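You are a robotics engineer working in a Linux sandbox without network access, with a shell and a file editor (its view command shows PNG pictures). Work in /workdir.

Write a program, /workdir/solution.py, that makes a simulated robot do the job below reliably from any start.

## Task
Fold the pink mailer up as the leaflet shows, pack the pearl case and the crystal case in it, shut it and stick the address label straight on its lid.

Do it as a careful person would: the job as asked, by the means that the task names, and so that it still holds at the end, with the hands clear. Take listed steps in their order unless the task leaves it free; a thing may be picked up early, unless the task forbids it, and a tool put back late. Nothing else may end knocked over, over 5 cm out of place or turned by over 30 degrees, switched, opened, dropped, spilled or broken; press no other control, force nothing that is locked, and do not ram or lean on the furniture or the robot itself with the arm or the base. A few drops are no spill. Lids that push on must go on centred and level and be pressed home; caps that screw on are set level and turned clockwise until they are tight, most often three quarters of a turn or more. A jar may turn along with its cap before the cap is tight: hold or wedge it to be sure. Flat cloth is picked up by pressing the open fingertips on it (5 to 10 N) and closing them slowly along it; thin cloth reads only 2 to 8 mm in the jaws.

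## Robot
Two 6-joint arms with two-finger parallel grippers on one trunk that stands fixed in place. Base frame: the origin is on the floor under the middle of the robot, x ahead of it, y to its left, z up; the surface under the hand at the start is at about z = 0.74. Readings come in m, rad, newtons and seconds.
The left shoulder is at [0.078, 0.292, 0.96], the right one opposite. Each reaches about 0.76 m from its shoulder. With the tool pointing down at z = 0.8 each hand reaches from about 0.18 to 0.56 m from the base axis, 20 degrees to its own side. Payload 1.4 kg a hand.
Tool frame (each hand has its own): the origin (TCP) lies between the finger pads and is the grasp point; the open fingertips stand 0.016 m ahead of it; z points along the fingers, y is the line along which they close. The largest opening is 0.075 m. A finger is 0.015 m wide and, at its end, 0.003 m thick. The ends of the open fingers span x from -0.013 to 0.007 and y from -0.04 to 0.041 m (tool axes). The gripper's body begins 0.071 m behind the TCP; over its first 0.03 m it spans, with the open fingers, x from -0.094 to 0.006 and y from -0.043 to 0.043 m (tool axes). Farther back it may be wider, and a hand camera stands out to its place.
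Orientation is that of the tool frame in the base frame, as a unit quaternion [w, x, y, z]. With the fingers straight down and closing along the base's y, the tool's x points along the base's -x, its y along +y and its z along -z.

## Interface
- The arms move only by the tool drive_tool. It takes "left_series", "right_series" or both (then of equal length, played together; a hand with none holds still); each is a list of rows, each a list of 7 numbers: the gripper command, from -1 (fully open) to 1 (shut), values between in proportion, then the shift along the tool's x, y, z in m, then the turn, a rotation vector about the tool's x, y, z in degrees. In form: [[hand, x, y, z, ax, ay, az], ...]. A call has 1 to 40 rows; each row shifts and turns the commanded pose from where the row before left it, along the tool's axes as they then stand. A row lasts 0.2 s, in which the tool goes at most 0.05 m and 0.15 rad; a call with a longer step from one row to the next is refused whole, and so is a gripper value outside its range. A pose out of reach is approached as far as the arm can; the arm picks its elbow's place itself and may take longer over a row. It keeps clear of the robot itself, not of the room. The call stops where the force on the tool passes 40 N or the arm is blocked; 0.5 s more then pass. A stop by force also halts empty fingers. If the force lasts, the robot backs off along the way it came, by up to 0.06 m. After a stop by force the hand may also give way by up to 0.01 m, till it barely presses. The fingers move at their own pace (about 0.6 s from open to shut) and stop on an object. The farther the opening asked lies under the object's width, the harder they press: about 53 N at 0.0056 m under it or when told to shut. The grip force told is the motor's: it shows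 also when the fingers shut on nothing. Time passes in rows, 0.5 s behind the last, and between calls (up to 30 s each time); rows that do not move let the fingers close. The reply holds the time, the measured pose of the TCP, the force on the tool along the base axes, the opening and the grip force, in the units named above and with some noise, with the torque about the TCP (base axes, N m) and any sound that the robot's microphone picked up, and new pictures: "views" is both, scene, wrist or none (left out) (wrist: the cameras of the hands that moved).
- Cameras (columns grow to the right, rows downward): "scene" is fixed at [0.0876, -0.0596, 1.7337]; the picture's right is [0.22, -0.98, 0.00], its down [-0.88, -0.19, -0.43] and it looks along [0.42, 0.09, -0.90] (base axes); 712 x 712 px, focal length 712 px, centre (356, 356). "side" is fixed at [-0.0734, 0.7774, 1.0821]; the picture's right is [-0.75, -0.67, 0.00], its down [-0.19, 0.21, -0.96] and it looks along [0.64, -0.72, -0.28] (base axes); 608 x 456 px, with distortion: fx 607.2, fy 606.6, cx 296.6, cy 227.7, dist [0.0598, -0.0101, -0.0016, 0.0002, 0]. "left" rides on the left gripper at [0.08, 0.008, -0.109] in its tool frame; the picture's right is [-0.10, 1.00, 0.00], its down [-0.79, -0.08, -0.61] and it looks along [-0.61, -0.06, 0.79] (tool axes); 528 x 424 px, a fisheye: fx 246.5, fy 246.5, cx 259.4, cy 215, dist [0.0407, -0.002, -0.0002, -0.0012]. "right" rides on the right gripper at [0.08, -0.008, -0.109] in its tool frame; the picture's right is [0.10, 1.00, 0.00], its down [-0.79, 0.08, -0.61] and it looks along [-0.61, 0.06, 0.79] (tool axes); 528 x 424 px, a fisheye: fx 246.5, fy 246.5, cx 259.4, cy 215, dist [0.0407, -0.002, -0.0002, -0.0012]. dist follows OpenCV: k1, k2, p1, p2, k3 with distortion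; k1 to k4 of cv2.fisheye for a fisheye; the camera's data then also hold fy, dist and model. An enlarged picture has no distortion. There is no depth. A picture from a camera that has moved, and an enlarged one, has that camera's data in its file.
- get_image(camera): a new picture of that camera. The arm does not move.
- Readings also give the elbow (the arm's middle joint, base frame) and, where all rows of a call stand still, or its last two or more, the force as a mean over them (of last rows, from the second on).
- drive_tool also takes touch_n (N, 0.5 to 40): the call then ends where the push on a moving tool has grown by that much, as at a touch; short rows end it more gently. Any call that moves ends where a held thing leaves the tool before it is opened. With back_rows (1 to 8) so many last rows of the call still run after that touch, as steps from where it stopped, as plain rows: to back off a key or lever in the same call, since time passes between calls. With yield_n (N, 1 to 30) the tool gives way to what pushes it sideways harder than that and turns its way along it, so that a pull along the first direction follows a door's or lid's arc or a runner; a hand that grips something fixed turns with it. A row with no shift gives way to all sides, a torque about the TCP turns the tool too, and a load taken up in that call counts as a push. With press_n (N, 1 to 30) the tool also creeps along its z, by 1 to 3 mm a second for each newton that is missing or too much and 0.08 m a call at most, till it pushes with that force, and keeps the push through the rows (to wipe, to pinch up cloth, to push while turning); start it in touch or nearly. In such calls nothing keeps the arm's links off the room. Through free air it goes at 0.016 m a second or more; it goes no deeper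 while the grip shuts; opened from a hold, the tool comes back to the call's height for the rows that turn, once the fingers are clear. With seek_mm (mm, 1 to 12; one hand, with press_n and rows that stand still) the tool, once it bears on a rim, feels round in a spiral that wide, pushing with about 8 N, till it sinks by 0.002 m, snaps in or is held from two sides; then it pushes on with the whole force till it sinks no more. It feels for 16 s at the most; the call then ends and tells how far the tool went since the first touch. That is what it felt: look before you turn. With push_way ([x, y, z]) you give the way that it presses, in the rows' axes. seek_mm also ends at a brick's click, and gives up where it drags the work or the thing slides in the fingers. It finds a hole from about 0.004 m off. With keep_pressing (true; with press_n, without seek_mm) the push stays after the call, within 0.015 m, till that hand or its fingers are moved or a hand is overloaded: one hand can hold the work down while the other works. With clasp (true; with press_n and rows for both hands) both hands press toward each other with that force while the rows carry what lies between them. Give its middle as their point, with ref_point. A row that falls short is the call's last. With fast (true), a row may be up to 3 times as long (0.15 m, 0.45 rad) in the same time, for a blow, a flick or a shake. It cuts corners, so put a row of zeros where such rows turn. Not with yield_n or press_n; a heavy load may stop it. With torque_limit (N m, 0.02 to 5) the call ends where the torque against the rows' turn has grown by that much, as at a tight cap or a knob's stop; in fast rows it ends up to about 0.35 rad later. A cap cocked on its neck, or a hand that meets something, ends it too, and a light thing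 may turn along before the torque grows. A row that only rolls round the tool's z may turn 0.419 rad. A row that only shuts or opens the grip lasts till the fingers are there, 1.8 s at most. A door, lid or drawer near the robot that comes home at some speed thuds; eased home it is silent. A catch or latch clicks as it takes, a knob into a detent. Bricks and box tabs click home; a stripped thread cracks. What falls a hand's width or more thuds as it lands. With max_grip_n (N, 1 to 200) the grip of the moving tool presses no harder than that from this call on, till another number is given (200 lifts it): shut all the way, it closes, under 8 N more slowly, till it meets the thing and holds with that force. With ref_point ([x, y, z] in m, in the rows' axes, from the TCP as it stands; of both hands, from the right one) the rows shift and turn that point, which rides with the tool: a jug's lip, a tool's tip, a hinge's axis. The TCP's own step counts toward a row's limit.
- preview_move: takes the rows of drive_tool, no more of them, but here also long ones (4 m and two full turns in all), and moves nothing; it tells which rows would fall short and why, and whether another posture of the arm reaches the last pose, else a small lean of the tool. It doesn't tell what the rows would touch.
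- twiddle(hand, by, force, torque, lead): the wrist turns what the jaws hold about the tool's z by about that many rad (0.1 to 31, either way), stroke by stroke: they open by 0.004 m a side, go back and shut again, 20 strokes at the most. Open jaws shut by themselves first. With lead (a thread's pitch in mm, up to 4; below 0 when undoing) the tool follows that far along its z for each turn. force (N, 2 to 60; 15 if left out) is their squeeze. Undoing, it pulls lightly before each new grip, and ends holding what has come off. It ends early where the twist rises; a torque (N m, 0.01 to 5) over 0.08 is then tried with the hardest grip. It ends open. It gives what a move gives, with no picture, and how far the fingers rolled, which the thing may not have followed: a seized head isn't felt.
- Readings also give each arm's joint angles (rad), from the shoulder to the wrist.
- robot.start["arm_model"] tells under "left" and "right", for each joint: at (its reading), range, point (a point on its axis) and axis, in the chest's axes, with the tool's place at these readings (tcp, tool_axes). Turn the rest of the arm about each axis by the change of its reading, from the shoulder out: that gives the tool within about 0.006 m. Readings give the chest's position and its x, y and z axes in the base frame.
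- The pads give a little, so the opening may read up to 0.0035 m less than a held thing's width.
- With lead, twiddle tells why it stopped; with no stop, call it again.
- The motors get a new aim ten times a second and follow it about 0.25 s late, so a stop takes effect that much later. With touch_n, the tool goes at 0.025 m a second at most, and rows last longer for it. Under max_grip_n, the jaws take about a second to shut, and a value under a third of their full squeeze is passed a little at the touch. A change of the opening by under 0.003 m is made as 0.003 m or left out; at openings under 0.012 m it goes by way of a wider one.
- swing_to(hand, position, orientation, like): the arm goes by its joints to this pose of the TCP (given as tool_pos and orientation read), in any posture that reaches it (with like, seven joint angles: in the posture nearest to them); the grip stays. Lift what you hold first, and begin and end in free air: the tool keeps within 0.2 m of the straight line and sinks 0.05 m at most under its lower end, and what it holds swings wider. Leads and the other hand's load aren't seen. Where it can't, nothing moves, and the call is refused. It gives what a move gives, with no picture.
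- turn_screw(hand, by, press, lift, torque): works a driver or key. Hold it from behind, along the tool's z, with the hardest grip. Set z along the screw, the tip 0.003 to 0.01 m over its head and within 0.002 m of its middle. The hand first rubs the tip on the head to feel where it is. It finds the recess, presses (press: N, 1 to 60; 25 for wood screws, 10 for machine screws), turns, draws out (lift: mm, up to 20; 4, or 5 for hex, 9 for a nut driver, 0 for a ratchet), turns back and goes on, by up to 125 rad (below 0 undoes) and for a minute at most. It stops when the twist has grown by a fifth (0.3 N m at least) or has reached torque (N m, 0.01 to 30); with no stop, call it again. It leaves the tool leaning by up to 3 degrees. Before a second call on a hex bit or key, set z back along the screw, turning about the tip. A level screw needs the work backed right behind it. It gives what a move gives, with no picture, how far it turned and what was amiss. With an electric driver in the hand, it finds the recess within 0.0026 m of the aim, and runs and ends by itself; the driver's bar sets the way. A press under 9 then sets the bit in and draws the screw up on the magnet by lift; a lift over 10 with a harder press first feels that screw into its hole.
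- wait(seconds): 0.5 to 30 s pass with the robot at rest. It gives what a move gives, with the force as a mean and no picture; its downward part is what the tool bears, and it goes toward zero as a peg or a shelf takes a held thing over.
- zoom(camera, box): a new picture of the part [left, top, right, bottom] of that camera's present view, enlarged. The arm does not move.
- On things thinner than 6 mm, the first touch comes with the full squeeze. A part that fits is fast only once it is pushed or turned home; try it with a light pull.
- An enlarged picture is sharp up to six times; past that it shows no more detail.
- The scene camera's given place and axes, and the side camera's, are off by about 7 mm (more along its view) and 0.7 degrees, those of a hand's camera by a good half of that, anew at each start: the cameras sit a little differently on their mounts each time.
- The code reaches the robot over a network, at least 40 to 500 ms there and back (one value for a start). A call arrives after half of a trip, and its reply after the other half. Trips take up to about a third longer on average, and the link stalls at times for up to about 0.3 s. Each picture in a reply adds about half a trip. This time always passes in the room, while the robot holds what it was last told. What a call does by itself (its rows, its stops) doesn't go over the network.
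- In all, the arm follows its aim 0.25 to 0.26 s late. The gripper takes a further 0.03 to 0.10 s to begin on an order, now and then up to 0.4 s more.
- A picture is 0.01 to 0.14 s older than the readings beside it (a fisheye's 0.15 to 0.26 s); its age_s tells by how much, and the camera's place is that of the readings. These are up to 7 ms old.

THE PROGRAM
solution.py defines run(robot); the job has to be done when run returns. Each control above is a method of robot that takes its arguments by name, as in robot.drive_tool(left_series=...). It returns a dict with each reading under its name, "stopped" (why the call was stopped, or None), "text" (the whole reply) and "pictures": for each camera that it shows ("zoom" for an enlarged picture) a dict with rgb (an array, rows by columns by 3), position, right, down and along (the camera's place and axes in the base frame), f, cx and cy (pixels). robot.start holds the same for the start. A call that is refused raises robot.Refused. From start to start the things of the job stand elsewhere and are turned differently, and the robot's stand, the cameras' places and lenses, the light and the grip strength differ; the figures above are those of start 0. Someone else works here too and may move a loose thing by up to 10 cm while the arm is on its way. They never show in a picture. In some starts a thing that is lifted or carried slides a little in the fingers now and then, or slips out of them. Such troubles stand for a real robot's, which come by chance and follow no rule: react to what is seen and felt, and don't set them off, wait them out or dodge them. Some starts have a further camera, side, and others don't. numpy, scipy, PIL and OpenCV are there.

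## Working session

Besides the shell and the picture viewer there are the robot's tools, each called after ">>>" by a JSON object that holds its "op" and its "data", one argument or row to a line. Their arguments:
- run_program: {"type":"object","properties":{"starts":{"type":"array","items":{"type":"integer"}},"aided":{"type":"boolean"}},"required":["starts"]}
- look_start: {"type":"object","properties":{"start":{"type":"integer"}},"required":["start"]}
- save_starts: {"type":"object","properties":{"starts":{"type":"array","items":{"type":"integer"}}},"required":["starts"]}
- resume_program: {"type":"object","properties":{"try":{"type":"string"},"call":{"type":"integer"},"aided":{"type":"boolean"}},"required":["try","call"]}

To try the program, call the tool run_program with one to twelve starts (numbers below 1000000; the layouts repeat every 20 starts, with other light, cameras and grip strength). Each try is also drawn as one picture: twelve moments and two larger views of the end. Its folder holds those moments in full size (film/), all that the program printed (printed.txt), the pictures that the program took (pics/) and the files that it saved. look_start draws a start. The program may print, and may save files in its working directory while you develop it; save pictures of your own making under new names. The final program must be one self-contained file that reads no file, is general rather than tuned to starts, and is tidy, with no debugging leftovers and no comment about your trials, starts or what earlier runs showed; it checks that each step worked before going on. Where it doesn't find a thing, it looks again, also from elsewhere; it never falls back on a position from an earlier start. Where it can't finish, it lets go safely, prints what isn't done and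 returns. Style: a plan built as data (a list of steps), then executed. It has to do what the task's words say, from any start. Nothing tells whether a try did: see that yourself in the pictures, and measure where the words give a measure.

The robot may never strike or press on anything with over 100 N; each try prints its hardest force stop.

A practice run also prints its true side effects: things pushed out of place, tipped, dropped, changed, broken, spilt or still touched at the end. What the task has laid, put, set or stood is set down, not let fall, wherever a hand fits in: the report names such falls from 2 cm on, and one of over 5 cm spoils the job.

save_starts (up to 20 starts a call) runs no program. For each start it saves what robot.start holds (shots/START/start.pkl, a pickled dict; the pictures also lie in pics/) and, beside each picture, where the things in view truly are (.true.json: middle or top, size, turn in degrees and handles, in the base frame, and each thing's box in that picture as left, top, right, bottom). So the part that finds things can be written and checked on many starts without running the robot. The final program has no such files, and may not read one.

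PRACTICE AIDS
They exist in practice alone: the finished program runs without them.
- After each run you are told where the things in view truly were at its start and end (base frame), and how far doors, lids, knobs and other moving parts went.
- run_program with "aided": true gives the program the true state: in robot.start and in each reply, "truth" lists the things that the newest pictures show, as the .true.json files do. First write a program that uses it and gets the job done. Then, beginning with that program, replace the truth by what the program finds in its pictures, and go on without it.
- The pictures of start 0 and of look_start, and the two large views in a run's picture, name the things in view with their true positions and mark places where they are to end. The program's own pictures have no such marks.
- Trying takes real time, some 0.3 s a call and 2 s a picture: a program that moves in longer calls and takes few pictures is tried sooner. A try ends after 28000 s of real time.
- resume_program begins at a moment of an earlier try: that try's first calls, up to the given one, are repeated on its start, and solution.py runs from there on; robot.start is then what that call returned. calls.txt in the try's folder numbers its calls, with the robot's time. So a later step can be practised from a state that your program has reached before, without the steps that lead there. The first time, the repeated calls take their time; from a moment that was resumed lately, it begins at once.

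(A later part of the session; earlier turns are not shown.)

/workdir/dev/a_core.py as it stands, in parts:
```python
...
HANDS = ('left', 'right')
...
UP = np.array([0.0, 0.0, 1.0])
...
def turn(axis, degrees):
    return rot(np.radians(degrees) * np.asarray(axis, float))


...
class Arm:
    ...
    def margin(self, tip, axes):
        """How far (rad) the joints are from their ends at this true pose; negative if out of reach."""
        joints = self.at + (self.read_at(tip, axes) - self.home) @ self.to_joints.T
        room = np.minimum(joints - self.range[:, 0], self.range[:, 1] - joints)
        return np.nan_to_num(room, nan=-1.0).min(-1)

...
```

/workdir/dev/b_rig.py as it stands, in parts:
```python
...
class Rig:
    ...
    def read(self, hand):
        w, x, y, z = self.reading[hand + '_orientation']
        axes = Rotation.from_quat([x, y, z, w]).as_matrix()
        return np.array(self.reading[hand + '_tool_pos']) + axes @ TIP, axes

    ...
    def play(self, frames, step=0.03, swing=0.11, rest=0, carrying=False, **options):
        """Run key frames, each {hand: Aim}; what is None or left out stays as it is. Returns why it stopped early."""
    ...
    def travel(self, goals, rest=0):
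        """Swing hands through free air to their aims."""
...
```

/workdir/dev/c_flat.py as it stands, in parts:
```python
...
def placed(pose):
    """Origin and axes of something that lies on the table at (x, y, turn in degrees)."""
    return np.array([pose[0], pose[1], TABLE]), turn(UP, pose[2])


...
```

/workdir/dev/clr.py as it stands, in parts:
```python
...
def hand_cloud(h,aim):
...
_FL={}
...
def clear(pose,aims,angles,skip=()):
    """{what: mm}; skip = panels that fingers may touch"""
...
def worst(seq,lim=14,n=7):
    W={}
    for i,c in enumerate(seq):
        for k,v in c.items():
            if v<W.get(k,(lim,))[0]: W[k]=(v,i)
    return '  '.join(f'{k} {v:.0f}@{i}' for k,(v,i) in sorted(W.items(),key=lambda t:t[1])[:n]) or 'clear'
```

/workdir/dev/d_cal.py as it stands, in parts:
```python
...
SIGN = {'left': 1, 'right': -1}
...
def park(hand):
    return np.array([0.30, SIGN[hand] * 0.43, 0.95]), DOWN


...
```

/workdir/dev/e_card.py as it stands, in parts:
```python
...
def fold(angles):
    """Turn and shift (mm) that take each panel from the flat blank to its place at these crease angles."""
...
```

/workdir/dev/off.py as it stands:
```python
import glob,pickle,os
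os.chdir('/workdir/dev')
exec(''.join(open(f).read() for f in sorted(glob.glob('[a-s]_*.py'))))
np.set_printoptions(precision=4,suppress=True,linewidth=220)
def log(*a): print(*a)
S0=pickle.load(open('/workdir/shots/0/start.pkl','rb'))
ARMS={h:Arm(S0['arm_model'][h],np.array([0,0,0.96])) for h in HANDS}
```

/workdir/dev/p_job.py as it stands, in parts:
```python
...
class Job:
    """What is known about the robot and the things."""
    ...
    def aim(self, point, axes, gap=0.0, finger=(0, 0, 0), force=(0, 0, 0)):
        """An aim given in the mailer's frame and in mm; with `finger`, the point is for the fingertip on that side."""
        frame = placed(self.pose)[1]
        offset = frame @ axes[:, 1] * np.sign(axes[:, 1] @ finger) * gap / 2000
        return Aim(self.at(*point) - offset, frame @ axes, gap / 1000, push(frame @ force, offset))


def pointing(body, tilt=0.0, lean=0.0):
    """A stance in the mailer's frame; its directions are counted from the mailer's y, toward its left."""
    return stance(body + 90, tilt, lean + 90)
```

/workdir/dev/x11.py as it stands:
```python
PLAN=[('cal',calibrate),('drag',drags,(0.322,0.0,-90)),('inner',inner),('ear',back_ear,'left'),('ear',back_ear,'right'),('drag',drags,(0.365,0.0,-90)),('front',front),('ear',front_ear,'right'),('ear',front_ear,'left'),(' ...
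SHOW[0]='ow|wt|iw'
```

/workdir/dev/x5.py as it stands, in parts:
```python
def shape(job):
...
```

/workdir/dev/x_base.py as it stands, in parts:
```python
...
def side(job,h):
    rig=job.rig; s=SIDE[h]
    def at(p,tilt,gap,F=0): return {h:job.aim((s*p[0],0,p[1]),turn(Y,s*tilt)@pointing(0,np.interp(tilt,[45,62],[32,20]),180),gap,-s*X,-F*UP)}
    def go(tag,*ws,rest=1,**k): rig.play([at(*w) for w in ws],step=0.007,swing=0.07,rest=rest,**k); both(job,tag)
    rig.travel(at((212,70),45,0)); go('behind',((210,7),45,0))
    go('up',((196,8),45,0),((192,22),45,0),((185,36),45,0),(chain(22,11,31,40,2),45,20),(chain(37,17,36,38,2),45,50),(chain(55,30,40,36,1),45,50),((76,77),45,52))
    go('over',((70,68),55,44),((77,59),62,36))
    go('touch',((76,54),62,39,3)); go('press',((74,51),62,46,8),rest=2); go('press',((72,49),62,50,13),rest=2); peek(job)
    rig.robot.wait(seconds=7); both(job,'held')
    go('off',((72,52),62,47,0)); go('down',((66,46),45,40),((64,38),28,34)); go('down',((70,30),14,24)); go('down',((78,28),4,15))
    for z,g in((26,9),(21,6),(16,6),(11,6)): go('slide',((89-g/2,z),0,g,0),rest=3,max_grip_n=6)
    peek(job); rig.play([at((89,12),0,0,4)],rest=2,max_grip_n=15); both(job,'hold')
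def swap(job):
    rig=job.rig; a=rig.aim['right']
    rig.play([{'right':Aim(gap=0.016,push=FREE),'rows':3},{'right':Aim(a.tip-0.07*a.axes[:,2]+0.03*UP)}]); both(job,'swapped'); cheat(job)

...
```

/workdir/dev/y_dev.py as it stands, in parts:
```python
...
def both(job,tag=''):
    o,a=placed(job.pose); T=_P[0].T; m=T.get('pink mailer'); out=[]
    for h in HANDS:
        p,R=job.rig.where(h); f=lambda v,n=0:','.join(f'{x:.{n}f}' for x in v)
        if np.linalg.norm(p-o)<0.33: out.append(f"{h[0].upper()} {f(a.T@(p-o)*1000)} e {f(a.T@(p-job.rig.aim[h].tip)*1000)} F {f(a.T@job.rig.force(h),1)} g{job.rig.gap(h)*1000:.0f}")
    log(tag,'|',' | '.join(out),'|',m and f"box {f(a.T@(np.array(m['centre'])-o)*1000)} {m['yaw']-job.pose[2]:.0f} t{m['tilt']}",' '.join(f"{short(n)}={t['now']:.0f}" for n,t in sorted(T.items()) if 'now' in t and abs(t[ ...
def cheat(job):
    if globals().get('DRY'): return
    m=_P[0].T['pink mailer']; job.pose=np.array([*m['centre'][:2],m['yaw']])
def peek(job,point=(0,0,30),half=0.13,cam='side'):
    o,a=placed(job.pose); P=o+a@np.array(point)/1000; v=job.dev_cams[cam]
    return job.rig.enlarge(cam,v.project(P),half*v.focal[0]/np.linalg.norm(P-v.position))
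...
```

```bash
cd /workdir/dev && cat > t_n.py <<'E'
exec(open('off.py').read()); SIGN={'left':1,'right':-1}; exec(open('clr.py').read())
import itertools
job=Job.__new__(Job); job.pose=np.array([0.385,0,-90])
A={'front':85,'back':90}; 
for s in HANDS: A|={s+' front ear':90,s+' back ear':90,s+' outer':90,s+' top':58,s+' inner':122}
o,a=placed(job.pose); M=fold(A)
card=cKDTree(np.vstack([o+(p@M[n][0].T+M[n][1])@a.T/1000 for n,p in _FL.items() if n in('back','lid','tuck','front','left wing','right wing')]))
res=[]
for y1,z1,l1 in ((0,30,50),(0,30,32),(-12,32,36),(30,30,35),(34,30,50)):
    a1=job.aim((-89,y1,z1),pointing(0,l1,180),9); C1=np.vstack([p for k,p in hand_cloud('left',a1).items()]); T1=cKDTree(C1)
    print(y1,z1,l1,'reach',ARMS['left'].margin(a1.tip,a1.axes).round(2),'card',(card.query(C1)[0].min()*1000).round())
    res=[]
    for y2,body,tilt,lean in itertools.product((-40,-30,30,38),(0,30,45,60,90,-30),(0,15,25,35,45),(-90,-120,-150,-60)):
        if tilt==0 and lean!=-90: continue
        a2=job.aim((-86.5,y2,58),pointing(body,tilt,lean),0); m=ARMS['right'].margin(a2.tip,a2.axes)
        if m<0.08: continue
        C2=np.vstack([p for k,p in hand_cloud('right',a2).items()])
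        d=T1.query(C2,distance_upper_bound=0.03)[0].min()*1000
        if d<9: continue
        c=card.query(C2,distance_upper_bound=0.03)[0].min()*1000
        if c>4: res.append((tilt,y2,body,lean,round(float(m),2),round(min(d,30)),round(min(c,30))))
    for r in sorted(res)[:9]: print('   tilt,y2,body,lean,reach,dh,dc',r)
E
time python3 t_n.py
```

```text
0 30 50 reach 0.62 card 11.0
0 30 32 reach 0.89 card 12.0
-12 32 36 reach 0.78 card 16.0
30 30 35 reach 0.94 card 0.0
34 30 50 reach 0.72 card 14.0
real	0m10.175s
user	0m10.200s
sys	0m0.072s
```

```bash
cd /workdir/dev && cat > t_n2.py <<'E'
exec(open('t_n.py').read().split('res=[]')[0])
a1=job.aim((-89,0,30),pointing(0,50,180),9); P1=hand_cloud('left',a1); T={k:cKDTree(p) for k,p in P1.items()}
for y2,body,tilt,lean in ((30,90,0,-90),(30,90,25,-90),(30,90,45,-90),(30,45,35,-90),(30,0,35,-120),(30,0,45,-120),(-40,0,45,-90),(-40,0,35,-120),(30,-45,30,-120),(30,-90,15,-120),(30,-90,0,-90),(30,180,30,-90),(30,135,30,-90)):
    a2=job.aim((-86.5,y2,58),pointing(body,tilt,lean),0); m=ARMS['right'].margin(a2.tip,a2.axes); P2=hand_cloud('right',a2)
    D=sorted((round(t.query(p)[0].min()*1000),k,j) for k,t in T.items() for j,p in P2.items())[:3]
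    print(y2,body,tilt,lean,m.round(2),D,sorted((round(card.query(p)[0].min()*1000),j) for j,p in P2.items())[:1])
print(ARMS['left'].range, ARMS['left'].at)
E
python3 t_n2.py
```

```text
30 90 0 -90 -1.0 [(1, 'fin', 'fin'), (1, 'fin', 'plate'), (2, 'plate', 'plate')] [(1, 'fin')]
30 90 25 -90 0.78 [(1, 'fin', 'fin'), (1, 'fin', 'plate'), (1, 'plate', 'plate')] [(0, 'fin')]
30 90 45 -90 0.95 [(1, 'fin', 'fin'), (2, 'plate', 'plate'), (3, 'fin', 'plate')] [(1, 'fin')]
30 45 35 -90 0.98 [(2, 'fin', 'plate'), (4, 'plate', 'plate'), (10, 'fin', 'fin')] [(0, 'fin')]
30 0 35 -120 1.3 [(1, 'fin', 'plate'), (2, 'plate', 'plate'), (7, 'fin', 'fin')] [(0, 'fin')]
30 0 45 -120 1.22 [(1, 'fin', 'fin'), (1, 'fin', 'plate'), (2, 'plate', 'plate')] [(0, 'plate')]
-40 0 45 -90 0.94 [(0, 'fin', 'fin'), (1, 'fin', 'tip'), (1, 'plate', 'fin')] [(1, 'fin')]
-40 0 35 -120 1.15 [(0, 'plate', 'motor'), (1, 'fin', 'fin'), (1, 'fin', 'tip')] [(10, 'tip')]
30 -45 30 -120 0.55 [(1, 'motor', 'cam'), (4, 'wrist', 'cam'), (5, 'plate', 'cam')] [(0, 'motor')]
30 -90 15 -120 -0.26 [(1, 'fin', 'fin'), (2, 'fin', 'plate'), (2, 'plate', 'plate')] [(1, 'plate')]
30 -90 0 -90 -0.28 [(1, 'fin', 'fin'), (1, 'fin', 'plate'), (3, 'plate', 'plate')] [(0, 'fin')]
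30 180 30 -90 -0.25 [(0, 'plate', 'plate'), (1, 'fin', 'fin'), (1, 'fin', 'plate')] [(2, 'cam')]
30 135 30 -90 0.56 [(0, 'fin', 'fin'), (1, 'fin', 'plate'), (1, 'motor', 'plate')] [(0, 'fin')]
[[-2.5831  3.0194]
 [-1.5359  2.0595]
 [ 0.0349  3.0543]
 [-1.5359  1.5359]
 [ 0.0349  3.1067]
 [-2.0595  2.0595]] [0.4369 0.1058 1.5338 1.5024 1.5732 0.4335]
```

```bash
cd /workdir/dev && cat > t_d.py <<'E'
exec(open('off.py').read()); SIGN={'left':1,'right':-1}; exec(open('clr.py').read())
X,Y=np.eye(3)[:2]
job=Job.__new__(Job); job.pose=np.array([0.385,0,-90]); o,ax=placed(job.pose)
def prof():
    P=[(x,0,0) for x in np.linspace(-6,6,13)]+[(6,0,-z) for z in range(0,70)]+[(-6-z*50/52,0,-z) for z in range(0,52)]
    P=np.array(P,float); return np.vstack([P,P+np.c_[0*P[:,0],np.interp(-P[:,2],[0,25,45,72],[2,7,14,26]),0*P[:,0]]])
def cloud(R,p,side):
    P=prof()*[1,side,1]; return P@R.T+p
def show(h,rho,lam,tau,g,y,z,x=None,t=40):
    s=-1 if h=='left' else 1
    R=turn(Y,s*tau)@pointing(s*rho,lam,180); side=np.sign(R[:,1]@(s*X+Y)); c=R[:,1]*side
    zr=55.4+5.8*np.cos(np.radians(t))+0.8; xr=92-5.8*np.sin(np.radians(t))
    A=cloud(R,np.array([0,y,z]),side); lim=np.interp(A[:,2],[56,zr],[92.8,xr]); m=A[:,2]<zr
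    x0=(lim[m]-s*A[m,0]).max() if m.any() else np.nan
    x=x0 if x is None else x
    pA=np.array([s*x,y,z]); pB=pA-g*c; B=cloud(R,pB,-side); m=B[:,2]<zr-3
    ang=np.degrees(np.arctan2(xr-0.8-s*B[m,0],zr-B[m,2])).min() if m.any() else 90
    a=job.aim(pA,R,g,s*X+Y); AN={'front':85,'back':90}
    for k in HANDS: AN|={k+' front ear':90,k+' back ear':90}
    AN|={h+' outer':90,h+' top':t,h+' inner':180-t-ang}
    print(f'rho {rho} lam {lam} tau {tau} g {g} A {x:.1f}({x0:.1f}),{y},{z} B',np.round(pB*[s,1,1]),f'inner off {ang:.0f}',worst([clear(job.pose,{h:a},AN,[h+' '+n for n in('outer','top','inner','front ear','back ear')])],n=3))
if __name__=='__main__':
  for w in [(0,32,0,14,0,42),(20,32,3,20,2,46),(40,30,8,30,6,51),(55,28,14,40,10,55),(68,28,18,48,14,57),(75,28,18,50,16,58),(78,28,18,50,16,60,89),(80,28,10,50,16,58,88.5,55),(81,28,0,50,16,56,88.2,85)]: show('left',*w)
E
python3 t_d.py
```

```text
rho 0 lam 32 tau 0 g 14 A 92.8(92.8),0,42 B [79. -0. 42.] inner off 22 l:fin-lid 12@0  l:fin-tuck 12@0  l:fin-left wing 13@0
rho 20 lam 32 tau 3 g 20 A 96.0(96.0),2,46 B [77. -4. 43.] inner off 23 l:fin-left wing 13@0
rho 40 lam 30 tau 8 g 30 A 96.8(96.8),6,51 B [ 73. -11.  45.] inner off 31 l:fin-tuck 6@0  l:fin-lid 9@0  l:plate-tuck 13@0
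rho 55 lam 28 tau 14 g 40 A 95.5(95.5),10,55 B [ 69. -19.  46.] inner off 37 l:fin-tuck 12@0  l:fin-lid 13@0
rho 68 lam 28 tau 18 g 48 A 94.1(94.1),14,57 B [ 71. -25.  43.] inner off 30 l:fin-front 11@0  l:tip-front 12@0
rho 75 lam 28 tau 18 g 50 A 93.7(93.7),16,58 B [ 74. -27.  40.] inner off 19 l:fin-front 9@0  l:tip-front 10@0
rho 78 lam 28 tau 18 g 50 A 89.0(89.4),16,60 B [ 72. -27.  41.] inner off 25 l:fin-front 9@0  l:tip-front 10@0
rho 80 lam 28 tau 10 g 50 A 88.5(93.0),16,58 B [ 76. -27.  37.] inner off 11 l:fin-front 7@0  l:tip-front 9@0
rho 81 lam 28 tau 0 g 50 A 88.2(94.6),16,56 B [ 80. -28.  33.] inner off -16 l:fin-front 5@0  l:tip-front 9@0
```

```bash
cd /workdir/dev && python3 - <<'E'
s=open('x_base.py').read()
a=s.index("    go('over',((70,68)"); b=s.index("def swap(job)")
new='''    go('over',((66,62),45,44)); go('down',((64,46),36,38),((64,38),28,34)); go('down',((70,30),14,24)); go('down',((78,28),4,15)); go('pinch',((85,26),0,7),rest=3,max_grip_n=12)
    rig.robot.wait(seconds=7); both(job,'held')
    def ridge(rho,lam,tau,g,x,y,z,F=0): return {h:job.aim((s*x,y,z),turn(Y,s*tau)@pointing(s*rho,lam,180),g,s*X+Y,-F*UP)}
    def go(tag,*ws,rest=1,**k): rig.play([ridge(*w) for w in ws],step=0.005,swing=0.06,rest=rest,**k); both(job,tag)
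    go('open',(0,32,0,14,92.8,0,26),(0,32,0,14,92.8,0,42))
    go('turn',(20,32,3,20,95,2,46),(40,30,8,30,96,8,51)); go('turn',(55,28,14,40,94.5,13,55),(68,28,18,48,93,18,57)); peek(job)
    go('on',(75,28,18,50,92,20,58.5,1),(78,28,18,50,88,20,59.5,3)); peek(job)
    go('press',(79,28,12,50,88,20,59,6),rest=2); go('press',(80,28,6,50,88,20,58.5,10),rest=2); go('press',(80,28,0,50,88,20,58,13),rest=2); peek(job); go('press',(80,28,0,50,88,20,57,16),rest=2)
    rig.robot.wait(seconds=4); both(job,'held'); go('press',(80,28,0,50,88,20,56.5,19),rest=2); peek(job)
    go('off',(80,28,0,50,88,20,57,0),rest=2); go('off',(80,28,0,50,87,20,66,0),rest=2); peek(job)
'''
open('x_base.py','w').write(s[:a]+new+s[b:])
E
./bld -r 037 10 -s 11 x_base.py x11.py && ./dry
```

```text
resume: try 037_start15 call 204
built 55529
dry ok
```

>>> {"op": "resume_program", "data": {
  "try": "037_start15",
  "call": 204,
  "aided": true
}}

```text
start 15: the program ran to its end; ended at 598 s after 27 calls; force stops 0; side effects: parcel right back ear is still touched; parcel left roll is still touched; parcel left inner is still touched; picture: runs/041_start15/film.png
truly, at the start (base frame, m): pink mailer middle [0.354, 0.019, 0.741], turned -81.0 degrees; pearl case middle [0.572, 0.284, 0.748], turned 77.0 degrees; pink mailer inside top [0.358, 0.019, 0.742], turned -81.0 degrees; crystal case middle [0.456, 0.288, 0.748], turned 117.0 degrees; address label middle [0.562, -0.215, 0.815], turned -54.0 degrees; pink mailer right front ear middle [0.294, -0.104, 0.741], turned to -0.0 degrees (shut 90.0, open 0.0); pink mailer right outer wall middle [0.372, -0.1, 0.741], turned to -0.0 degrees (shut 90.0, open 0.0); pink mailer right wall top middle [0.377, -0.129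, 0.741], turned to 0.0 degrees (shut 90.0, open 0.0); pink mailer right inner wall middle [0.382, -0.158, 0.741], turned to 0.0 degrees (shut 90.0, open 0.0); pink mailer front wall middle [0.276, 0.006, 0.741], turned to 0.0 degrees (shut 90.0, open 0.0); pink mailer right back ear middle [0.448, -0.08, 0.741], turned to 0.0 degrees (shut 90.0, open 0.0); pink mailer back wall middle [0.433, 0.031, 0.741], turned to -0.0 degrees (shut 90.0, open 0.0); pink mailer left inner wall middle [0.327, 0.196, 0.741], turned to 0.0 degrees (shut 90.0, open 0.0); pink mailer left wall top middle [0.331, 0.166, 0.741], turned to 0.0 degrees (shut 90.0, open 0.0); pink mailer left outer wall middle [0.336, 0.137, 0.741], turned to -0.0 degrees (shut 90.0, open 0.0); pink mailer right lid wing middle [0.527, -0.058, 0.741], turned to 0.0 degrees (shut 90.0, open 0.0)
truly, at the end (base frame, m): pink mailer middle [0.382, -0.003, 0.741], turned -92.0 degrees; pearl case middle [0.572, 0.284, 0.748], turned 77.0 degrees; pink mailer inside top [0.386, -0.003, 0.742], turned -92.0 degrees; crystal case middle [0.456, 0.288, 0.748], turned 117.0 degrees; address label middle [0.562, -0.215, 0.815], turned -54.0 degrees; pink mailer left wall top middle [0.385, 0.086, 0.796], turned to 75.4 degrees (shut 90.0, open 0.0); pink mailer right back ear middle [0.409, -0.092, 0.767], turned to 92.5 degrees (shut 90.0, open 0.0); pink mailer left inner wall middle [0.385, 0.08, 0.771], turned to 97.4 degrees (shut 90.0, open 0.0); pink mailer left outer wall middle [0.385, 0.089, 0.769], turned to 89.3 degrees (shut 90.0, open 0.0); pink mailer left front ear middle [0.352, 0.087, 0.769], turned to 89.4 degrees (shut 90.0, open 0.0); pink mailer right outer wall middle [0.378, -0.123, 0.741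], turned to 0.2 degrees (shut 90.0, open 0.0); pink mailer right front ear middle [0.346, -0.089, 0.769], turned to 97.2 degrees (shut 90.0, open 0.0); pink mailer left back ear middle [0.415, 0.085, 0.767], turned to 89.4 degrees (shut 90.0, open 0.0); pink mailer right wall top middle [0.377, -0.153, 0.741], turned to 0.0 degrees (shut 90.0, open 0.0); pink mailer left lid wing middle [0.439, 0.097, 0.848], turned to 0.3 degrees (shut 90.0, open 0.0); pink mailer right lid wing middle [0.432, -0.107, 0.848], turned to 0.4 degrees (shut 90.0, open 0.0)
truly, parts that move: pink mailer right front ear turns from 90 (shut) to 0 (open) degrees: -0 at the start, -0 to 97.2 on the way, 97.2 at the end; pink mailer right outer wall turns from 90 (shut) to 0 (open) degrees: -0 at the start, -0 to 0.2 on the way, 0.2 at the end; pink mailer right wall top turns from 90 (shut) to 0 (open) degrees: 0 at the start, 0 to 0 on the way, 0 at the end; pink mailer right inner wall turns from 90 (shut) to 0 (open) degrees: 0 at the start, 0 to 18.9 on the way, 18.9 at the end; pink mailer front wall turns from 90 (shut) to 0 (open) degrees: 0 at the start, 0 to 83.3 on the way, 83.3 at the end; pink mailer right back ear turns from 90 (shut) to 0 (open) degrees: 0 at the start, 0 to 92.5 on the way, 92.5 at the end; pink mailer back wall turns from 90 (shut) to 0 (open) degrees: -0 at the start, -0 to 89.2 on the way, 89.2 at the end; pink mailer left inner wall turns from 90 (shut) to 0 (open) degrees: 0 at the start, 0 to 129.8 on the way, 97.4 at the end
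```

```bash
cd /workdir/dev && W=260 ./lg | grep -v ' T end' | sed 's/| R [^|]*//' | cut -c1-170; ./mont - 3 400 zoom
```

```text
/workdir/runs/041_start15
[204] === step 10 side
[206] behind | L -210,-0,7 e -0,-0,-0 F -0.3,1.3,1.0 g0 | box 0,0,1 0 t0 liw=21 riw=19
[207] up | L -94,1,61 e 1,1,2 F -0.3,-0.6,0.7 g53 | box 0,0,1 0 t0 liw=40 low=90 lwt=8
[208] over | L -80,3,52 e 2,3,6 F -1.0,-1.2,2.4 g44 | box 0,0,1 0 t0 liw=56 low=90 lwt=23
[209] down | L -77,5,35 e 2,5,5 F -1.0,0.0,1.3 g34 | box 1,0,1 0 t0 liw=106 low=90 lwt=22
[210] down | L -80,3,31 e 1,3,3 F -0.3,-0.0,0.8 g23 | box 2,-1,1 1 t0 liw=129 low=89 lwt=21
[211]   !! ['stopped in row 3 (left hand): the held thing left the tool; the commanded pose is now the measured one']
[212] down | L -83,2,29 e 2,2,2 F 1.4,-0.3,-1.5 g13 | box 3,-2,1 2 t0 liw=129 low=90 lwt=38
[213] pinch | L -86,2,29 e 3,2,3 F -0.4,-0.2,0.9 g9 | box 3,-2,1 2 t0 liw=126 low=90 lwt=49
[214] held | L -86,2,29 e 3,2,3 F -0.4,-0.2,0.9 g9 | box 2,-1,1 1 t0 liw=124 low=90 lwt=55
[215] open | L -84,-1,41 e 1,-1,-1 F 0.1,0.2,-0.9 g14 | box 2,-1,1 2 t0 liw=120 low=89 lwt=40
[216] turn | L -84,-0,48 e -0,0,-0 F -0.1,1.3,-0.4 g30 | box 2,0,1 2 t0 liw=113 low=88 lwt=37
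[217] turn | L -80,-0,50 e 1,1,1 F -0.1,-0.7,1.0 g48 | box 2,0,1 2 t0 liw=104 low=87 lwt=40
[219] on | L -78,-3,49 e 1,-1,-1 F 1.0,2.4,2.4 g51 | box 2,0,1 2 t0 liw=112 low=89 lwt=43
[221] press | L -79,-3,46 e 2,-1,-2 F 0.5,0.3,5.4 g51 | box 2,0,1 2 t0 liw=113 low=89 lwt=51
[222] press | L -80,-4,43 e 2,-3,-5 F 0.9,1.0,8.5 g51 | box 2,0,1 2 t0 liw=105 low=89 lwt=66
[223] press | L -81,-4,41 e 3,-3,-5 F 1.0,0.2,13.5 g51 | box 2,0,1 2 t0 liw=97 low=90 lwt=75
[225]   !! ['left hand out of reach, approached as far as the arm can: row 1 (row 1: the arm would meet the other arm; short by 0.007 m and 0.017 rad)']
[225] press | L -81,-4,41 e 0,0,0 F 1.4,-0.5,15.5 g51 | box 2,0,1 2 t0 liw=97 low=90 lwt=76
[226] held | L -81,-4,41 e 0,0,0 F 1.4,-0.5,15.5 g51 | box 2,0,1 2 t0 liw=97 low=90 lwt=76
[227]   !! ['left hand out of reach, approached as far as the arm can: row 1 (row 1: the arm would meet the other arm; short by 0.013 m and 0.052 rad)']
[227] press | L -81,-4,41 e 0,0,0 F 0.8,-1.4,15.4 g51 | box 2,0,1 2 t0 liw=97 low=90 lwt=76
[229] off | L -81,-4,41 e 3,-3,-5 F 2.3,-0.7,15.9 g51 | box 2,0,1 2 t0 liw=97 low=89 lwt=76
[230] off | L -79,-7,43 e 3,-6,-11 F 1.2,3.5,4.5 g51 | box 2,-1,1 2 t0 liw=97 low=89 lwt=75
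/workdir/runs/041_start15 6
```

View /workdir/view/m.png

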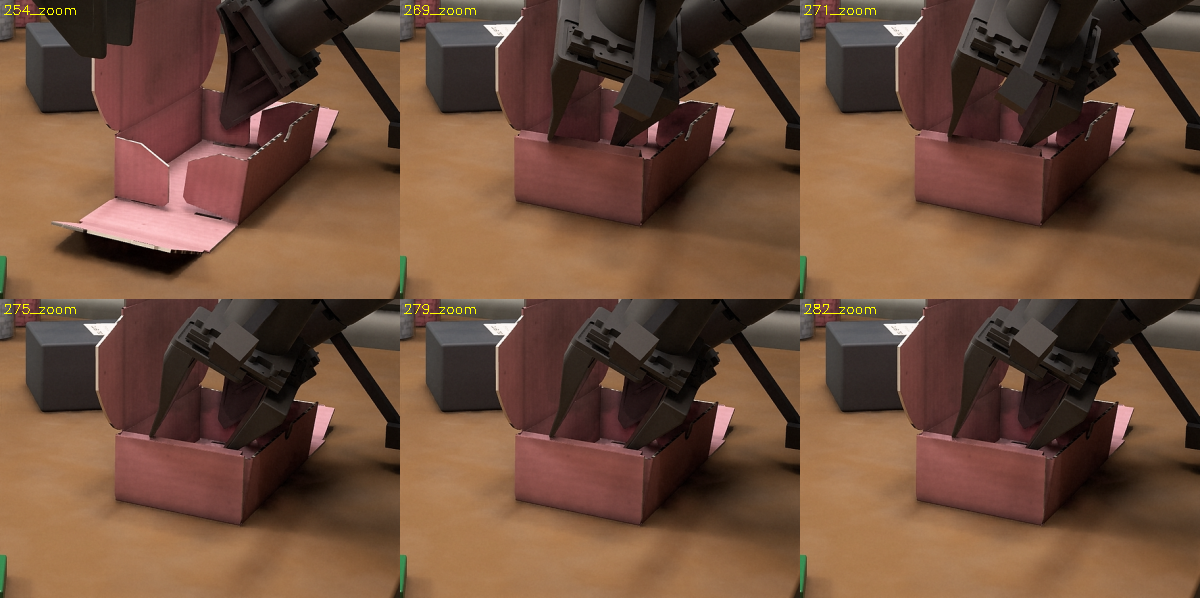

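```bash
cd /workdir/dev && python3 - <<'E'
s=open('x_base.py').read()
a=s.index("    go('press',(79,28,12"); b=s.index("def swap(job)")
new='''    go('press',(79,28,12,50,88,20,59,6),rest=2); go('press',(80,28,6,50,88,20,58.5,8),rest=2)
    if h=='left': swap(job); rig.travel({'right':park('right')})
    for rho,tau in((82,3),(83,0),(84,-3),(85,-6),(86,-9),(88,-12)): go('press %d %d'%(rho,tau),(rho,26,tau,50,88,20,58,10),rest=3)
    peek(job); go('press',(88,26,-12,50,88,20,58,16),rest=2)
    go('off',(84,28,-4,50,88,20,57,0),rest=2); go('off',(80,28,0,50,86,20,80,0),rest=2); peek(job)
'''
open('x_base.py','w').write(s[:a]+new+s[b:])
E
sed -i "s/^SHOW.*/SHOW[0]='^l(ow|wt|iw)|^bw'/" x11.py
./bld -r 037 10 -s 11 x_base.py x11.py && ./dry
```

```text
resume: try 037_start15 call 204
built 55587
dry ok
```

>>> {"op": "resume_program", "data": {
  "try": "037_start15",
  "call": 204,
  "aided": true
}}

```text
start 15: the program ran to its end; ended at 610 s after 32 calls; force stops 0; side effects: parcel left inner is still touched; picture: runs/042_start15/film.png
truly, at the start (base frame, m): pink mailer middle [0.354, 0.019, 0.741], turned -81.0 degrees; pearl case middle [0.572, 0.284, 0.748], turned 77.0 degrees; pink mailer inside top [0.358, 0.019, 0.742], turned -81.0 degrees; crystal case middle [0.456, 0.288, 0.748], turned 117.0 degrees; address label middle [0.562, -0.215, 0.815], turned -54.0 degrees; pink mailer right front ear middle [0.294, -0.104, 0.741], turned to -0.0 degrees (shut 90.0, open 0.0); pink mailer right outer wall middle [0.372, -0.1, 0.741], turned to -0.0 degrees (shut 90.0, open 0.0); pink mailer right wall top middle [0.377, -0.129, 0.741], turned to 0.0 degrees (shut 90.0, open 0.0); pink mailer right inner wall middle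 [0.382, -0.158, 0.741], turned to 0.0 degrees (shut 90.0, open 0.0); pink mailer front wall middle [0.276, 0.006, 0.741], turned to 0.0 degrees (shut 90.0, open 0.0); pink mailer right back ear middle [0.448, -0.08, 0.741], turned to 0.0 degrees (shut 90.0, open 0.0); pink mailer back wall middle [0.433, 0.031, 0.741], turned to -0.0 degrees (shut 90.0, open 0.0); pink mailer left inner wall middle [0.327, 0.196, 0.741], turned to 0.0 degrees (shut 90.0, open 0.0); pink mailer left wall top middle [0.331, 0.166, 0.741], turned to 0.0 degrees (shut 90.0, open 0.0); pink mailer left outer wall middle [0.336, 0.137, 0.741], turned to -0.0 degrees (shut 90.0, open 0.0); pink mailer right lid wing middle [0.527, -0.058, 0.741], turned to 0.0 degrees (shut 90.0, open 0.0)
truly, at the end (base frame, m): pink mailer middle [0.368, 0.023, 0.741], turned -105.0 degrees; pearl case middle [0.572, 0.284, 0.748], turned 77.0 degrees; pink mailer inside top [0.372, 0.022, 0.742], turned -105.0 degrees; crystal case middle [0.456, 0.288, 0.748], turned 117.0 degrees; address label middle [0.562, -0.215, 0.815], turned -54.0 degrees; pink mailer left inner wall middle [0.388, 0.098, 0.797], turned to 70.5 degrees (shut 90.0, open 0.0); pink mailer left wall top middle [0.395, 0.125, 0.797], turned to 39.2 degrees (shut 90.0, open 0.0); pink mailer left front ear middle [0.36, 0.118, 0.77], turned to 89.3 degrees (shut 90.0, open 0.0); pink mailer left outer wall middle [0.394, 0.119, 0.768], turned to 74.6 degrees (shut 90.0, open 0.0); pink mailer left back ear middle [0.435, 0.101, 0.775], turned to 81.6 degrees (shut 90.0, open 0.0); pink mailer front wall middle [0.315, 0.037, 0.768], turned to 83.1 degrees (shut 90.0, open 0.0); pink mailer back wall middle [0.431, 0.006, 0.765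], turned to 62.1 degrees (shut 90.0, open 0.0); pink mailer left lid wing middle [0.494, 0.096, 0.835], turned to 0.3 degrees (shut 90.0, open 0.0); pink mailer lid middle [0.467, -0.003, 0.834], turned to -0.7 degrees (shut 90.0, open 0.0); pink mailer right front ear middle [0.315, -0.052, 0.769], turned to 97.1 degrees (shut 90.0, open 0.0); pink mailer right back ear middle [0.389, -0.074, 0.775], turned to 92.3 degrees (shut 90.0, open 0.0)
truly, parts that move: pink mailer right front ear turns from 90 (shut) to 0 (open) degrees: -0 at the start, -0 to 97.3 on the way, 97.1 at the end; pink mailer right outer wall turns from 90 (shut) to 0 (open) degrees: -0 at the start, -0 to 0.1 on the way, 0.1 at the end; pink mailer right wall top turns from 90 (shut) to 0 (open) degrees: 0 at the start, 0 to 0 on the way, 0 at the end; pink mailer right inner wall turns from 90 (shut) to 0 (open) degrees: 0 at the start, 0 to 18.9 on the way, 18.9 at the end; pink mailer front wall turns from 90 (shut) to 0 (open) degrees: 0 at the start, 0 to 83.3 on the way, 83.1 at the end; pink mailer right back ear turns from 90 (shut) to 0 (open) degrees: 0 at the start, 0 to 92.4 on the way, 92.3 at the end; pink mailer back wall turns from 90 (shut) to 0 (open) degrees: -0 at the start, -0 to 89.2 on the way, 62.1 at the end; pink mailer left inner wall turns from 90 (shut) to 0 (open) degrees: 0 at the start, 0 to 129.8 on the way, 70.5 at the end
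```

```bash
cd /workdir/dev && W=260 ./lg | grep -v ' T end' | sed 's/| R [^|]*//' | cut -c1-170 | tail -n +13; ./mont - 3 400 zoom
```

```text
[216] turn | L -84,-0,48 e 0,0,-0 F -0.8,-0.9,-1.4 g30 | box 2,-1,1 2 t0 liw=112 low=88 lwt=38
[217] turn | L -80,-1,51 e 2,1,1 F 0.1,0.8,0.4 g48 | box 2,0,1 2 t0 liw=103 low=87 lwt=42
[219] on | L -78,-2,49 e 1,-1,-1 F -0.2,1.5,3.1 g48 | box 2,0,1 2 t0 liw=113 low=89 lwt=44
[221] press | L -79,-3,46 e 2,-1,-2 F 0.3,-0.4,6.1 g49 | box 2,0,1 2 t0 liw=111 low=89 lwt=53
[222] press | L -80,-3,44 e 2,-1,-3 F 0.4,-0.3,9.0 g49 | box 2,0,1 2 t0 liw=111 low=90 lwt=61
[223] swapped | L -81,-3,45 e 2,-1,-3 F 0.6,1.5,9.5 g49 | box 2,-2,1 1 t0 bw=80 liw=110 low=90 lwt=60
[226] press 82 3 | L -83,-2,44 e 1,0,-4 F 0.3,-0.6,10.0 g49 | box 0,0,1 0 t0 bw=81 liw=110 low=90 lwt=63
[227] press 83 0 | L -83,-2,43 e 2,0,-4 F -0.1,0.8,8.9 g49 | box -1,-1,1 -1 t0 bw=81 liw=112 low=90 lwt=65
[228] press 84 -3 | L -84,-2,43 e 2,0,-4 F 0.8,1.7,9.5 g49 | box -3,-4,1 -3 t0 bw=81 liw=112 low=90 lwt=67
[229] press 85 -6 | L -86,-2,43 e 1,1,-4 F 0.3,0.8,8.7 g49 | box -4,-7,1 -4 t0 bw=82 liw=112 low=90 lwt=68
[230] press 86 -9 | L -87,-2,43 e 1,0,-4 F -0.1,0.7,8.7 g49 | box -5,-10,1 -7 t0 bw=82 liw=111 low=90 lwt=69
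[231] press 88 -12 | L -89,-2,43 e 1,0,-4 F 0.4,0.1,9.6 g49 | box -8,-14,1 -9 t0 bw=82 liw=110 low=90 lwt=70
[233] press | L -89,-3,41 e 0,-1,-6 F 1.4,1.5,15.8 g49 | box -8,-14,1 -9 t0 bw=82 liw=103 low=90 lwt=77
[234] off | L -87,-2,46 e -1,-0,1 F 0.6,-0.3,0.2 g48 | box -25,-14,1 -12 t0 bw=74 liw=88 low=88 lwt=47
[235] off | L -82,-2,68 e 0,-0,-0 F 0.3,0.4,0.5 g48 | box -25,-14,1 -12 t0 bw=62 liw=70 low=75 lwt=39
/workdir/runs/042_start15 5
```

```bash
cd /workdir/dev && python3 - <<'E'
s=open('x_base.py').read()
a=s.index("    for rho,tau in((82,3)"); b=s.index("def swap(job)")
new='''    for F in (10,15,19,23,27,31): go('press %d'%F,(82,26,0,50,88,20,58,F),rest=3)
    peek(job); rig.robot.wait(seconds=6); both(job,'held'); go('tilt',(84,26,-6,50,88,20,58,31),rest=2)
    go('off',(82,26,0,50,88,20,57,0),rest=2); go('off',(80,28,0,50,86,20,80,0),rest=2); peek(job)
'''
open('x_base.py','w').write(s[:a]+new+s[b:])
E
./bld -r 037 10 -s 11 x_base.py x11.py && ./dry
```

```text
resume: try 037_start15 call 204
built 55580
dry ok
```

>>> {"op": "resume_program", "data": {
  "try": "037_start15",
  "call": 204,
  "aided": true
}}

```text
start 15: the program ran to its end; ended at 617 s after 33 calls; force stops 0; side effects: parcel left inner is still touched; picture: runs/043_start15/film.png
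truly, at the start (base frame, m): pink mailer middle [0.354, 0.019, 0.741], turned -81.0 degrees; pearl case middle [0.572, 0.284, 0.748], turned 77.0 degrees; pink mailer inside top [0.358, 0.019, 0.742], turned -81.0 degrees; crystal case middle [0.456, 0.288, 0.748], turned 117.0 degrees; address label middle [0.562, -0.215, 0.815], turned -54.0 degrees; pink mailer right front ear middle [0.294, -0.104, 0.741], turned to -0.0 degrees (shut 90.0, open 0.0); pink mailer right outer wall middle [0.372, -0.1, 0.741], turned to -0.0 degrees (shut 90.0, open 0.0); pink mailer right wall top middle [0.377, -0.129, 0.741], turned to 0.0 degrees (shut 90.0, open 0.0); pink mailer right inner wall middle [0.382, -0.158, 0.741], turned to 0.0 degrees (shut 90.0, open 0.0); pink mailer front wall middle [0.276, 0.006, 0.741], turned to 0.0 degrees (shut 90.0, open 0.0); pink mailer right back ear middle [0.448, -0.08, 0.741], turned to 0.0 degrees (shut 90.0, open 0.0); pink mailer back wall middle [0.433, 0.031, 0.741], turned to -0.0 degrees (shut 90.0, open 0.0); pink mailer left inner wall middle [0.327, 0.196, 0.741], turned to 0.0 degrees (shut 90.0, open 0.0); pink mailer left wall top middle [0.331, 0.166, 0.741], turned to 0.0 degrees (shut 90.0, open 0.0); pink mailer left outer wall middle [0.336, 0.137, 0.741], turned to -0.0 degrees (shut 90.0, open 0.0); pink mailer right lid wing middle [0.527, -0.058, 0.741], turned to 0.0 degrees (shut 90.0, open 0.0)
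truly, at the end (base frame, m): pink mailer middle [0.374, 0.02, 0.741], turned -101.0 degrees; pearl case middle [0.572, 0.284, 0.748], turned 77.0 degrees; pink mailer inside top [0.378, 0.019, 0.742], turned -101.0 degrees; crystal case middle [0.456, 0.288, 0.748], turned 117.0 degrees; address label middle [0.562, -0.215, 0.815], turned -54.0 degrees; pink mailer left inner wall middle [0.389, 0.094, 0.797], turned to 71.2 degrees (shut 90.0, open 0.0); pink mailer left wall top middle [0.395, 0.122, 0.797], turned to 38.5 degrees (shut 90.0, open 0.0); pink mailer left front ear middle [0.36, 0.114, 0.77], turned to 89.4 degrees (shut 90.0, open 0.0); pink mailer left outer wall middle [0.394, 0.116, 0.768], turned to 76.0 degrees (shut 90.0, open 0.0); pink mailer left back ear middle [0.435, 0.101, 0.774], turned to 83.3 degrees (shut 90.0, open 0.0); pink mailer front wall middle [0.32, 0.03, 0.768], turned to 83.2 degrees (shut 90.0, open 0.0); pink mailer back wall middle [0.438, 0.007, 0.766], turned to 62.6 degrees (shut 90.0, open 0.0); pink mailer left lid wing middle [0.494, 0.1, 0.836], turned to 0.3 degrees (shut 90.0, open 0.0); pink mailer lid middle [0.474, 0.0, 0.835], turned to -0.8 degrees (shut 90.0, open 0.0); pink mailer right front ear middle [0.326, -0.059, 0.769], turned to 97.1 degrees (shut 90.0, open 0.0); pink mailer right back ear middle [0.401, -0.076, 0.775], turned to 92.0 degrees (shut 90.0, open 0.0)
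truly, parts that move: pink mailer right front ear turns from 90 (shut) to 0 (open) degrees: -0 at the start, -0 to 97.3 on the way, 97.1 at the end; pink mailer right outer wall turns from 90 (shut) to 0 (open) degrees: -0 at the start, -0 to 0.1 on the way, 0.1 at the end; pink mailer right wall top turns from 90 (shut) to 0 (open) degrees: 0 at the start, 0 to 0 on the way, 0 at the end; pink mailer right inner wall turns from 90 (shut) to 0 (open) degrees: 0 at the start, 0 to 18.9 on the way, 18.9 at the end; pink mailer front wall turns from 90 (shut) to 0 (open) degrees: 0 at the start, 0 to 83.3 on the way, 83.2 at the end; pink mailer right back ear turns from 90 (shut) to 0 (open) degrees: 0 at the start, 0 to 92.3 on the way, 92 at the end; pink mailer back wall turns from 90 (shut) to 0 (open) degrees: -0 at the start, -0 to 89.2 on the way, 62.6 at the end; pink mailer left inner wall turns from 90 (shut) to 0 (open) degrees: 0 at the start, 0 to 129.7 on the way, 71.2 at the end
```

```bash
cd /workdir/dev && W=260 ./lg | grep -v ' T end' | sed 's/| R [^|]*//' | cut -c1-170 | tail -n +18; ./mont - 3 400 zoom
```

```text
[223] swapped | L -81,-4,45 e 2,-2,-3 F 0.3,0.0,8.1 g49 | box 2,-2,1 1 t0 bw=81 liw=112 low=90 lwt=60
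[226] press 10 | L -84,-1,43 e 1,1,-4 F 0.9,-0.1,10.0 g49 | box -1,-1,1 -1 t0 bw=81 liw=113 low=90 lwt=65
[227] press 15 | L -84,-3,41 e 0,-0,-6 F 1.5,1.0,16.9 g49 | box -1,-1,1 -1 t0 bw=82 liw=107 low=90 lwt=70
[228] press 19 | L -86,-5,39 e -1,-2,-8 F 2.0,1.4,20.4 g49 | box -1,-1,1 -1 t0 bw=82 liw=106 low=90 lwt=72
[229] press 23 | L -88,-5,37 e -3,-3,-10 F 1.1,2.0,23.5 g49 | box -1,-1,1 -1 t0 bw=82 liw=106 low=90 lwt=72
[230] press 27 | L -88,-7,34 e -3,-4,-13 F 1.2,2.6,26.7 g50 | box -1,-1,1 -1 t0 bw=82 liw=106 low=90 lwt=72
[231] press 31 | L -89,-7,34 e -4,-5,-14 F 2.2,2.2,31.8 g50 | box -1,-1,1 -1 t0 bw=82 liw=106 low=90 lwt=72
[233] held | L -89,-7,34 e -4,-5,-14 F 2.2,2.2,31.8 g50 | box -1,-1,1 -1 t0 bw=82 liw=106 low=90 lwt=72
[234] tilt | L -88,-6,33 e -2,-4,-14 F 1.7,-1.0,35.6 g50 | box -1,-2,1 -1 t0 bw=82 liw=107 low=90 lwt=71
[235] off | L -83,-2,48 e 1,0,1 F 1.5,0.8,0.2 g51 | box -20,-8,1 -8 t0 bw=75 liw=89 low=88 lwt=46
[236] off | L -80,-2,68 e 1,0,-0 F 0.6,0.1,-0.5 g51 | box -23,-8,1 -8 t0 bw=63 liw=71 low=76 lwt=38
/workdir/runs/043_start15 5
```

```bash
cd /workdir/dev && ls ../runs/043_start15/pics | tail -12 | tr '\n' ' '; python3 - <<'E'
import cv2,glob,numpy as np
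fs=sorted(glob.glob('/workdir/runs/043_start15/pics/*zoom.png')); im=cv2.imread(fs[-2]); print(fs[-2],im.shape)
h,w=im.shape[:2]; c=im[int(h*.3):int(h*.8),int(w*.25):int(w*.8)]
cv2.imwrite('/workdir/view/m.png',cv2.resize(c,None,fx=1000/c.shape[1],fy=1000/c.shape[1],interpolation=cv2.INTER_CUBIC))
E
```

```text
254_zoom.json 254_zoom.png 269_zoom.json 269_zoom.png 271_zoom.json 271_zoom.png 284_zoom.json 284_zoom.png 289_zoom.json 289_zoom.png /workdir/runs/043_start15/pics/284_zoom.png (454, 608, 3)
```

View /workdir/view/m.png

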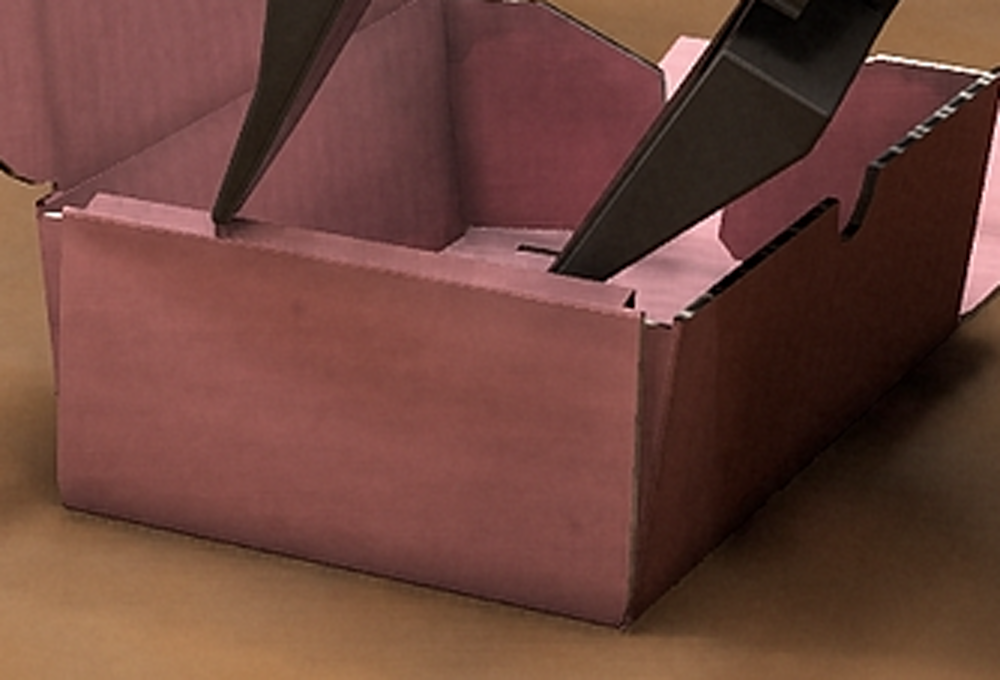

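```bash
cd /workdir/dev && python3 - <<'E'
s=open('x_base.py').read()
a=s.index("    go('press',(79,28,12"); b=s.index("def swap(job)")
new='''    go('press',(80,22,10,58,88,22,59,4),rest=2)
    for x,rho in((86,83),(84.5,85),(83,87),(81.5,89)):
        cheat(job); go('move %.1f'%x,(rho,20,4,58,x,22,59.5,0),(rho,20,4,58,x,22,59.5,0),rest=2)
        for F in (9,16,22): go('press %d'%F,(rho,20,4,58,x,22,58,F),rest=3)
        go('off',(rho,20,4,58,x,22,59,0),rest=1)
    peek(job)
'''
open('x_base.py','w').write(s[:a]+new+s[b:])
E
./bld -r 037 10 -s 11 x_base.py x11.py && ./dry
```

```text
resume: try 037_start15 call 204
built 55476
dry ok
```

>>> {"op": "resume_program", "data": {
  "try": "037_start15",
  "call": 204,
  "aided": true
}}

```text
start 15: the program ran to its end; ended at 621 s after 38 calls; force stops 0; side effects: parcel right front ear is still touched; parcel right back ear is still touched; parcel left inner is still touched; picture: runs/044_start15/film.png
truly, at the start (base frame, m): pink mailer middle [0.354, 0.019, 0.741], turned -81.0 degrees; pearl case middle [0.572, 0.284, 0.748], turned 77.0 degrees; pink mailer inside top [0.358, 0.019, 0.742], turned -81.0 degrees; crystal case middle [0.456, 0.288, 0.748], turned 117.0 degrees; address label middle [0.562, -0.215, 0.815], turned -54.0 degrees; pink mailer right front ear middle [0.294, -0.104, 0.741], turned to -0.0 degrees (shut 90.0, open 0.0); pink mailer right outer wall middle [0.372, -0.1, 0.741], turned to -0.0 degrees (shut 90.0, open 0.0); pink mailer right wall top middle [0.377, -0.129, 0.741], turned to 0.0 degrees (shut 90.0, open 0.0); pink mailer right inner wall middle [0.382, -0.158, 0.741], turned to 0.0 degrees (shut 90.0, open 0.0); pink mailer front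 wall middle [0.276, 0.006, 0.741], turned to 0.0 degrees (shut 90.0, open 0.0); pink mailer right back ear middle [0.448, -0.08, 0.741], turned to 0.0 degrees (shut 90.0, open 0.0); pink mailer back wall middle [0.433, 0.031, 0.741], turned to -0.0 degrees (shut 90.0, open 0.0); pink mailer left inner wall middle [0.327, 0.196, 0.741], turned to 0.0 degrees (shut 90.0, open 0.0); pink mailer left wall top middle [0.331, 0.166, 0.741], turned to 0.0 degrees (shut 90.0, open 0.0); pink mailer left outer wall middle [0.336, 0.137, 0.741], turned to -0.0 degrees (shut 90.0, open 0.0); pink mailer right lid wing middle [0.527, -0.058, 0.741], turned to 0.0 degrees (shut 90.0, open 0.0)
truly, at the end (base frame, m): pink mailer middle [0.381, -0.002, 0.741], turned -91.0 degrees; pearl case middle [0.572, 0.284, 0.748], turned 77.0 degrees; pink mailer inside top [0.385, -0.002, 0.742], turned -91.0 degrees; crystal case middle [0.456, 0.288, 0.748], turned 117.0 degrees; address label middle [0.562, -0.215, 0.815], turned -54.0 degrees; pink mailer right back ear middle [0.409, -0.091, 0.767], turned to 92.5 degrees (shut 90.0, open 0.0); pink mailer left wall top middle [0.383, 0.088, 0.798], turned to 42.4 degrees (shut 90.0, open 0.0); pink mailer left inner wall middle [0.383, 0.077, 0.775], turned to 115.9 degrees (shut 90.0, open 0.0); pink mailer left outer wall middle [0.383, 0.09, 0.769], turned to 89.6 degrees (shut 90.0, open 0.0); pink mailer left front ear middle [0.348, 0.088, 0.771], turned to 89.4 degrees (shut 90.0, open 0.0); pink mailer right outer wall middle [0.379, -0.121, 0.741], turned to 0.2 degrees (shut 90.0, open 0.0); pink mailer right front ear middle [0.344, -0.087, 0.771], turned to 96.9 degrees (shut 90.0, open 0.0); pink mailer left back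 ear middle [0.413, 0.087, 0.767], turned to 89.6 degrees (shut 90.0, open 0.0); pink mailer right wall top middle [0.378, -0.151, 0.741], turned to 0.0 degrees (shut 90.0, open 0.0); pink mailer left lid wing middle [0.437, 0.099, 0.848], turned to 0.3 degrees (shut 90.0, open 0.0); pink mailer right lid wing middle [0.433, -0.105, 0.848], turned to 0.4 degrees (shut 90.0, open 0.0)
truly, parts that move: pink mailer right front ear turns from 90 (shut) to 0 (open) degrees: -0 at the start, -0 to 97.2 on the way, 96.9 at the end; pink mailer right outer wall turns from 90 (shut) to 0 (open) degrees: -0 at the start, -0 to 0.2 on the way, 0.2 at the end; pink mailer right wall top turns from 90 (shut) to 0 (open) degrees: 0 at the start, 0 to 0 on the way, 0 at the end; pink mailer right inner wall turns from 90 (shut) to 0 (open) degrees: 0 at the start, 0 to 18.9 on the way, 18.9 at the end; pink mailer front wall turns from 90 (shut) to 0 (open) degrees: 0 at the start, 0 to 83.6 on the way, 78.6 at the end; pink mailer right back ear turns from 90 (shut) to 0 (open) degrees: 0 at the start, 0 to 92.7 on the way, 92.5 at the end; pink mailer back wall turns from 90 (shut) to 0 (open) degrees: -0 at the start, -0 to 89.2 on the way, 89.2 at the end; pink mailer left inner wall turns from 90 (shut) to 0 (open) degrees: 0 at the start, 0 to 130 on the way, 115.9 at the end
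```

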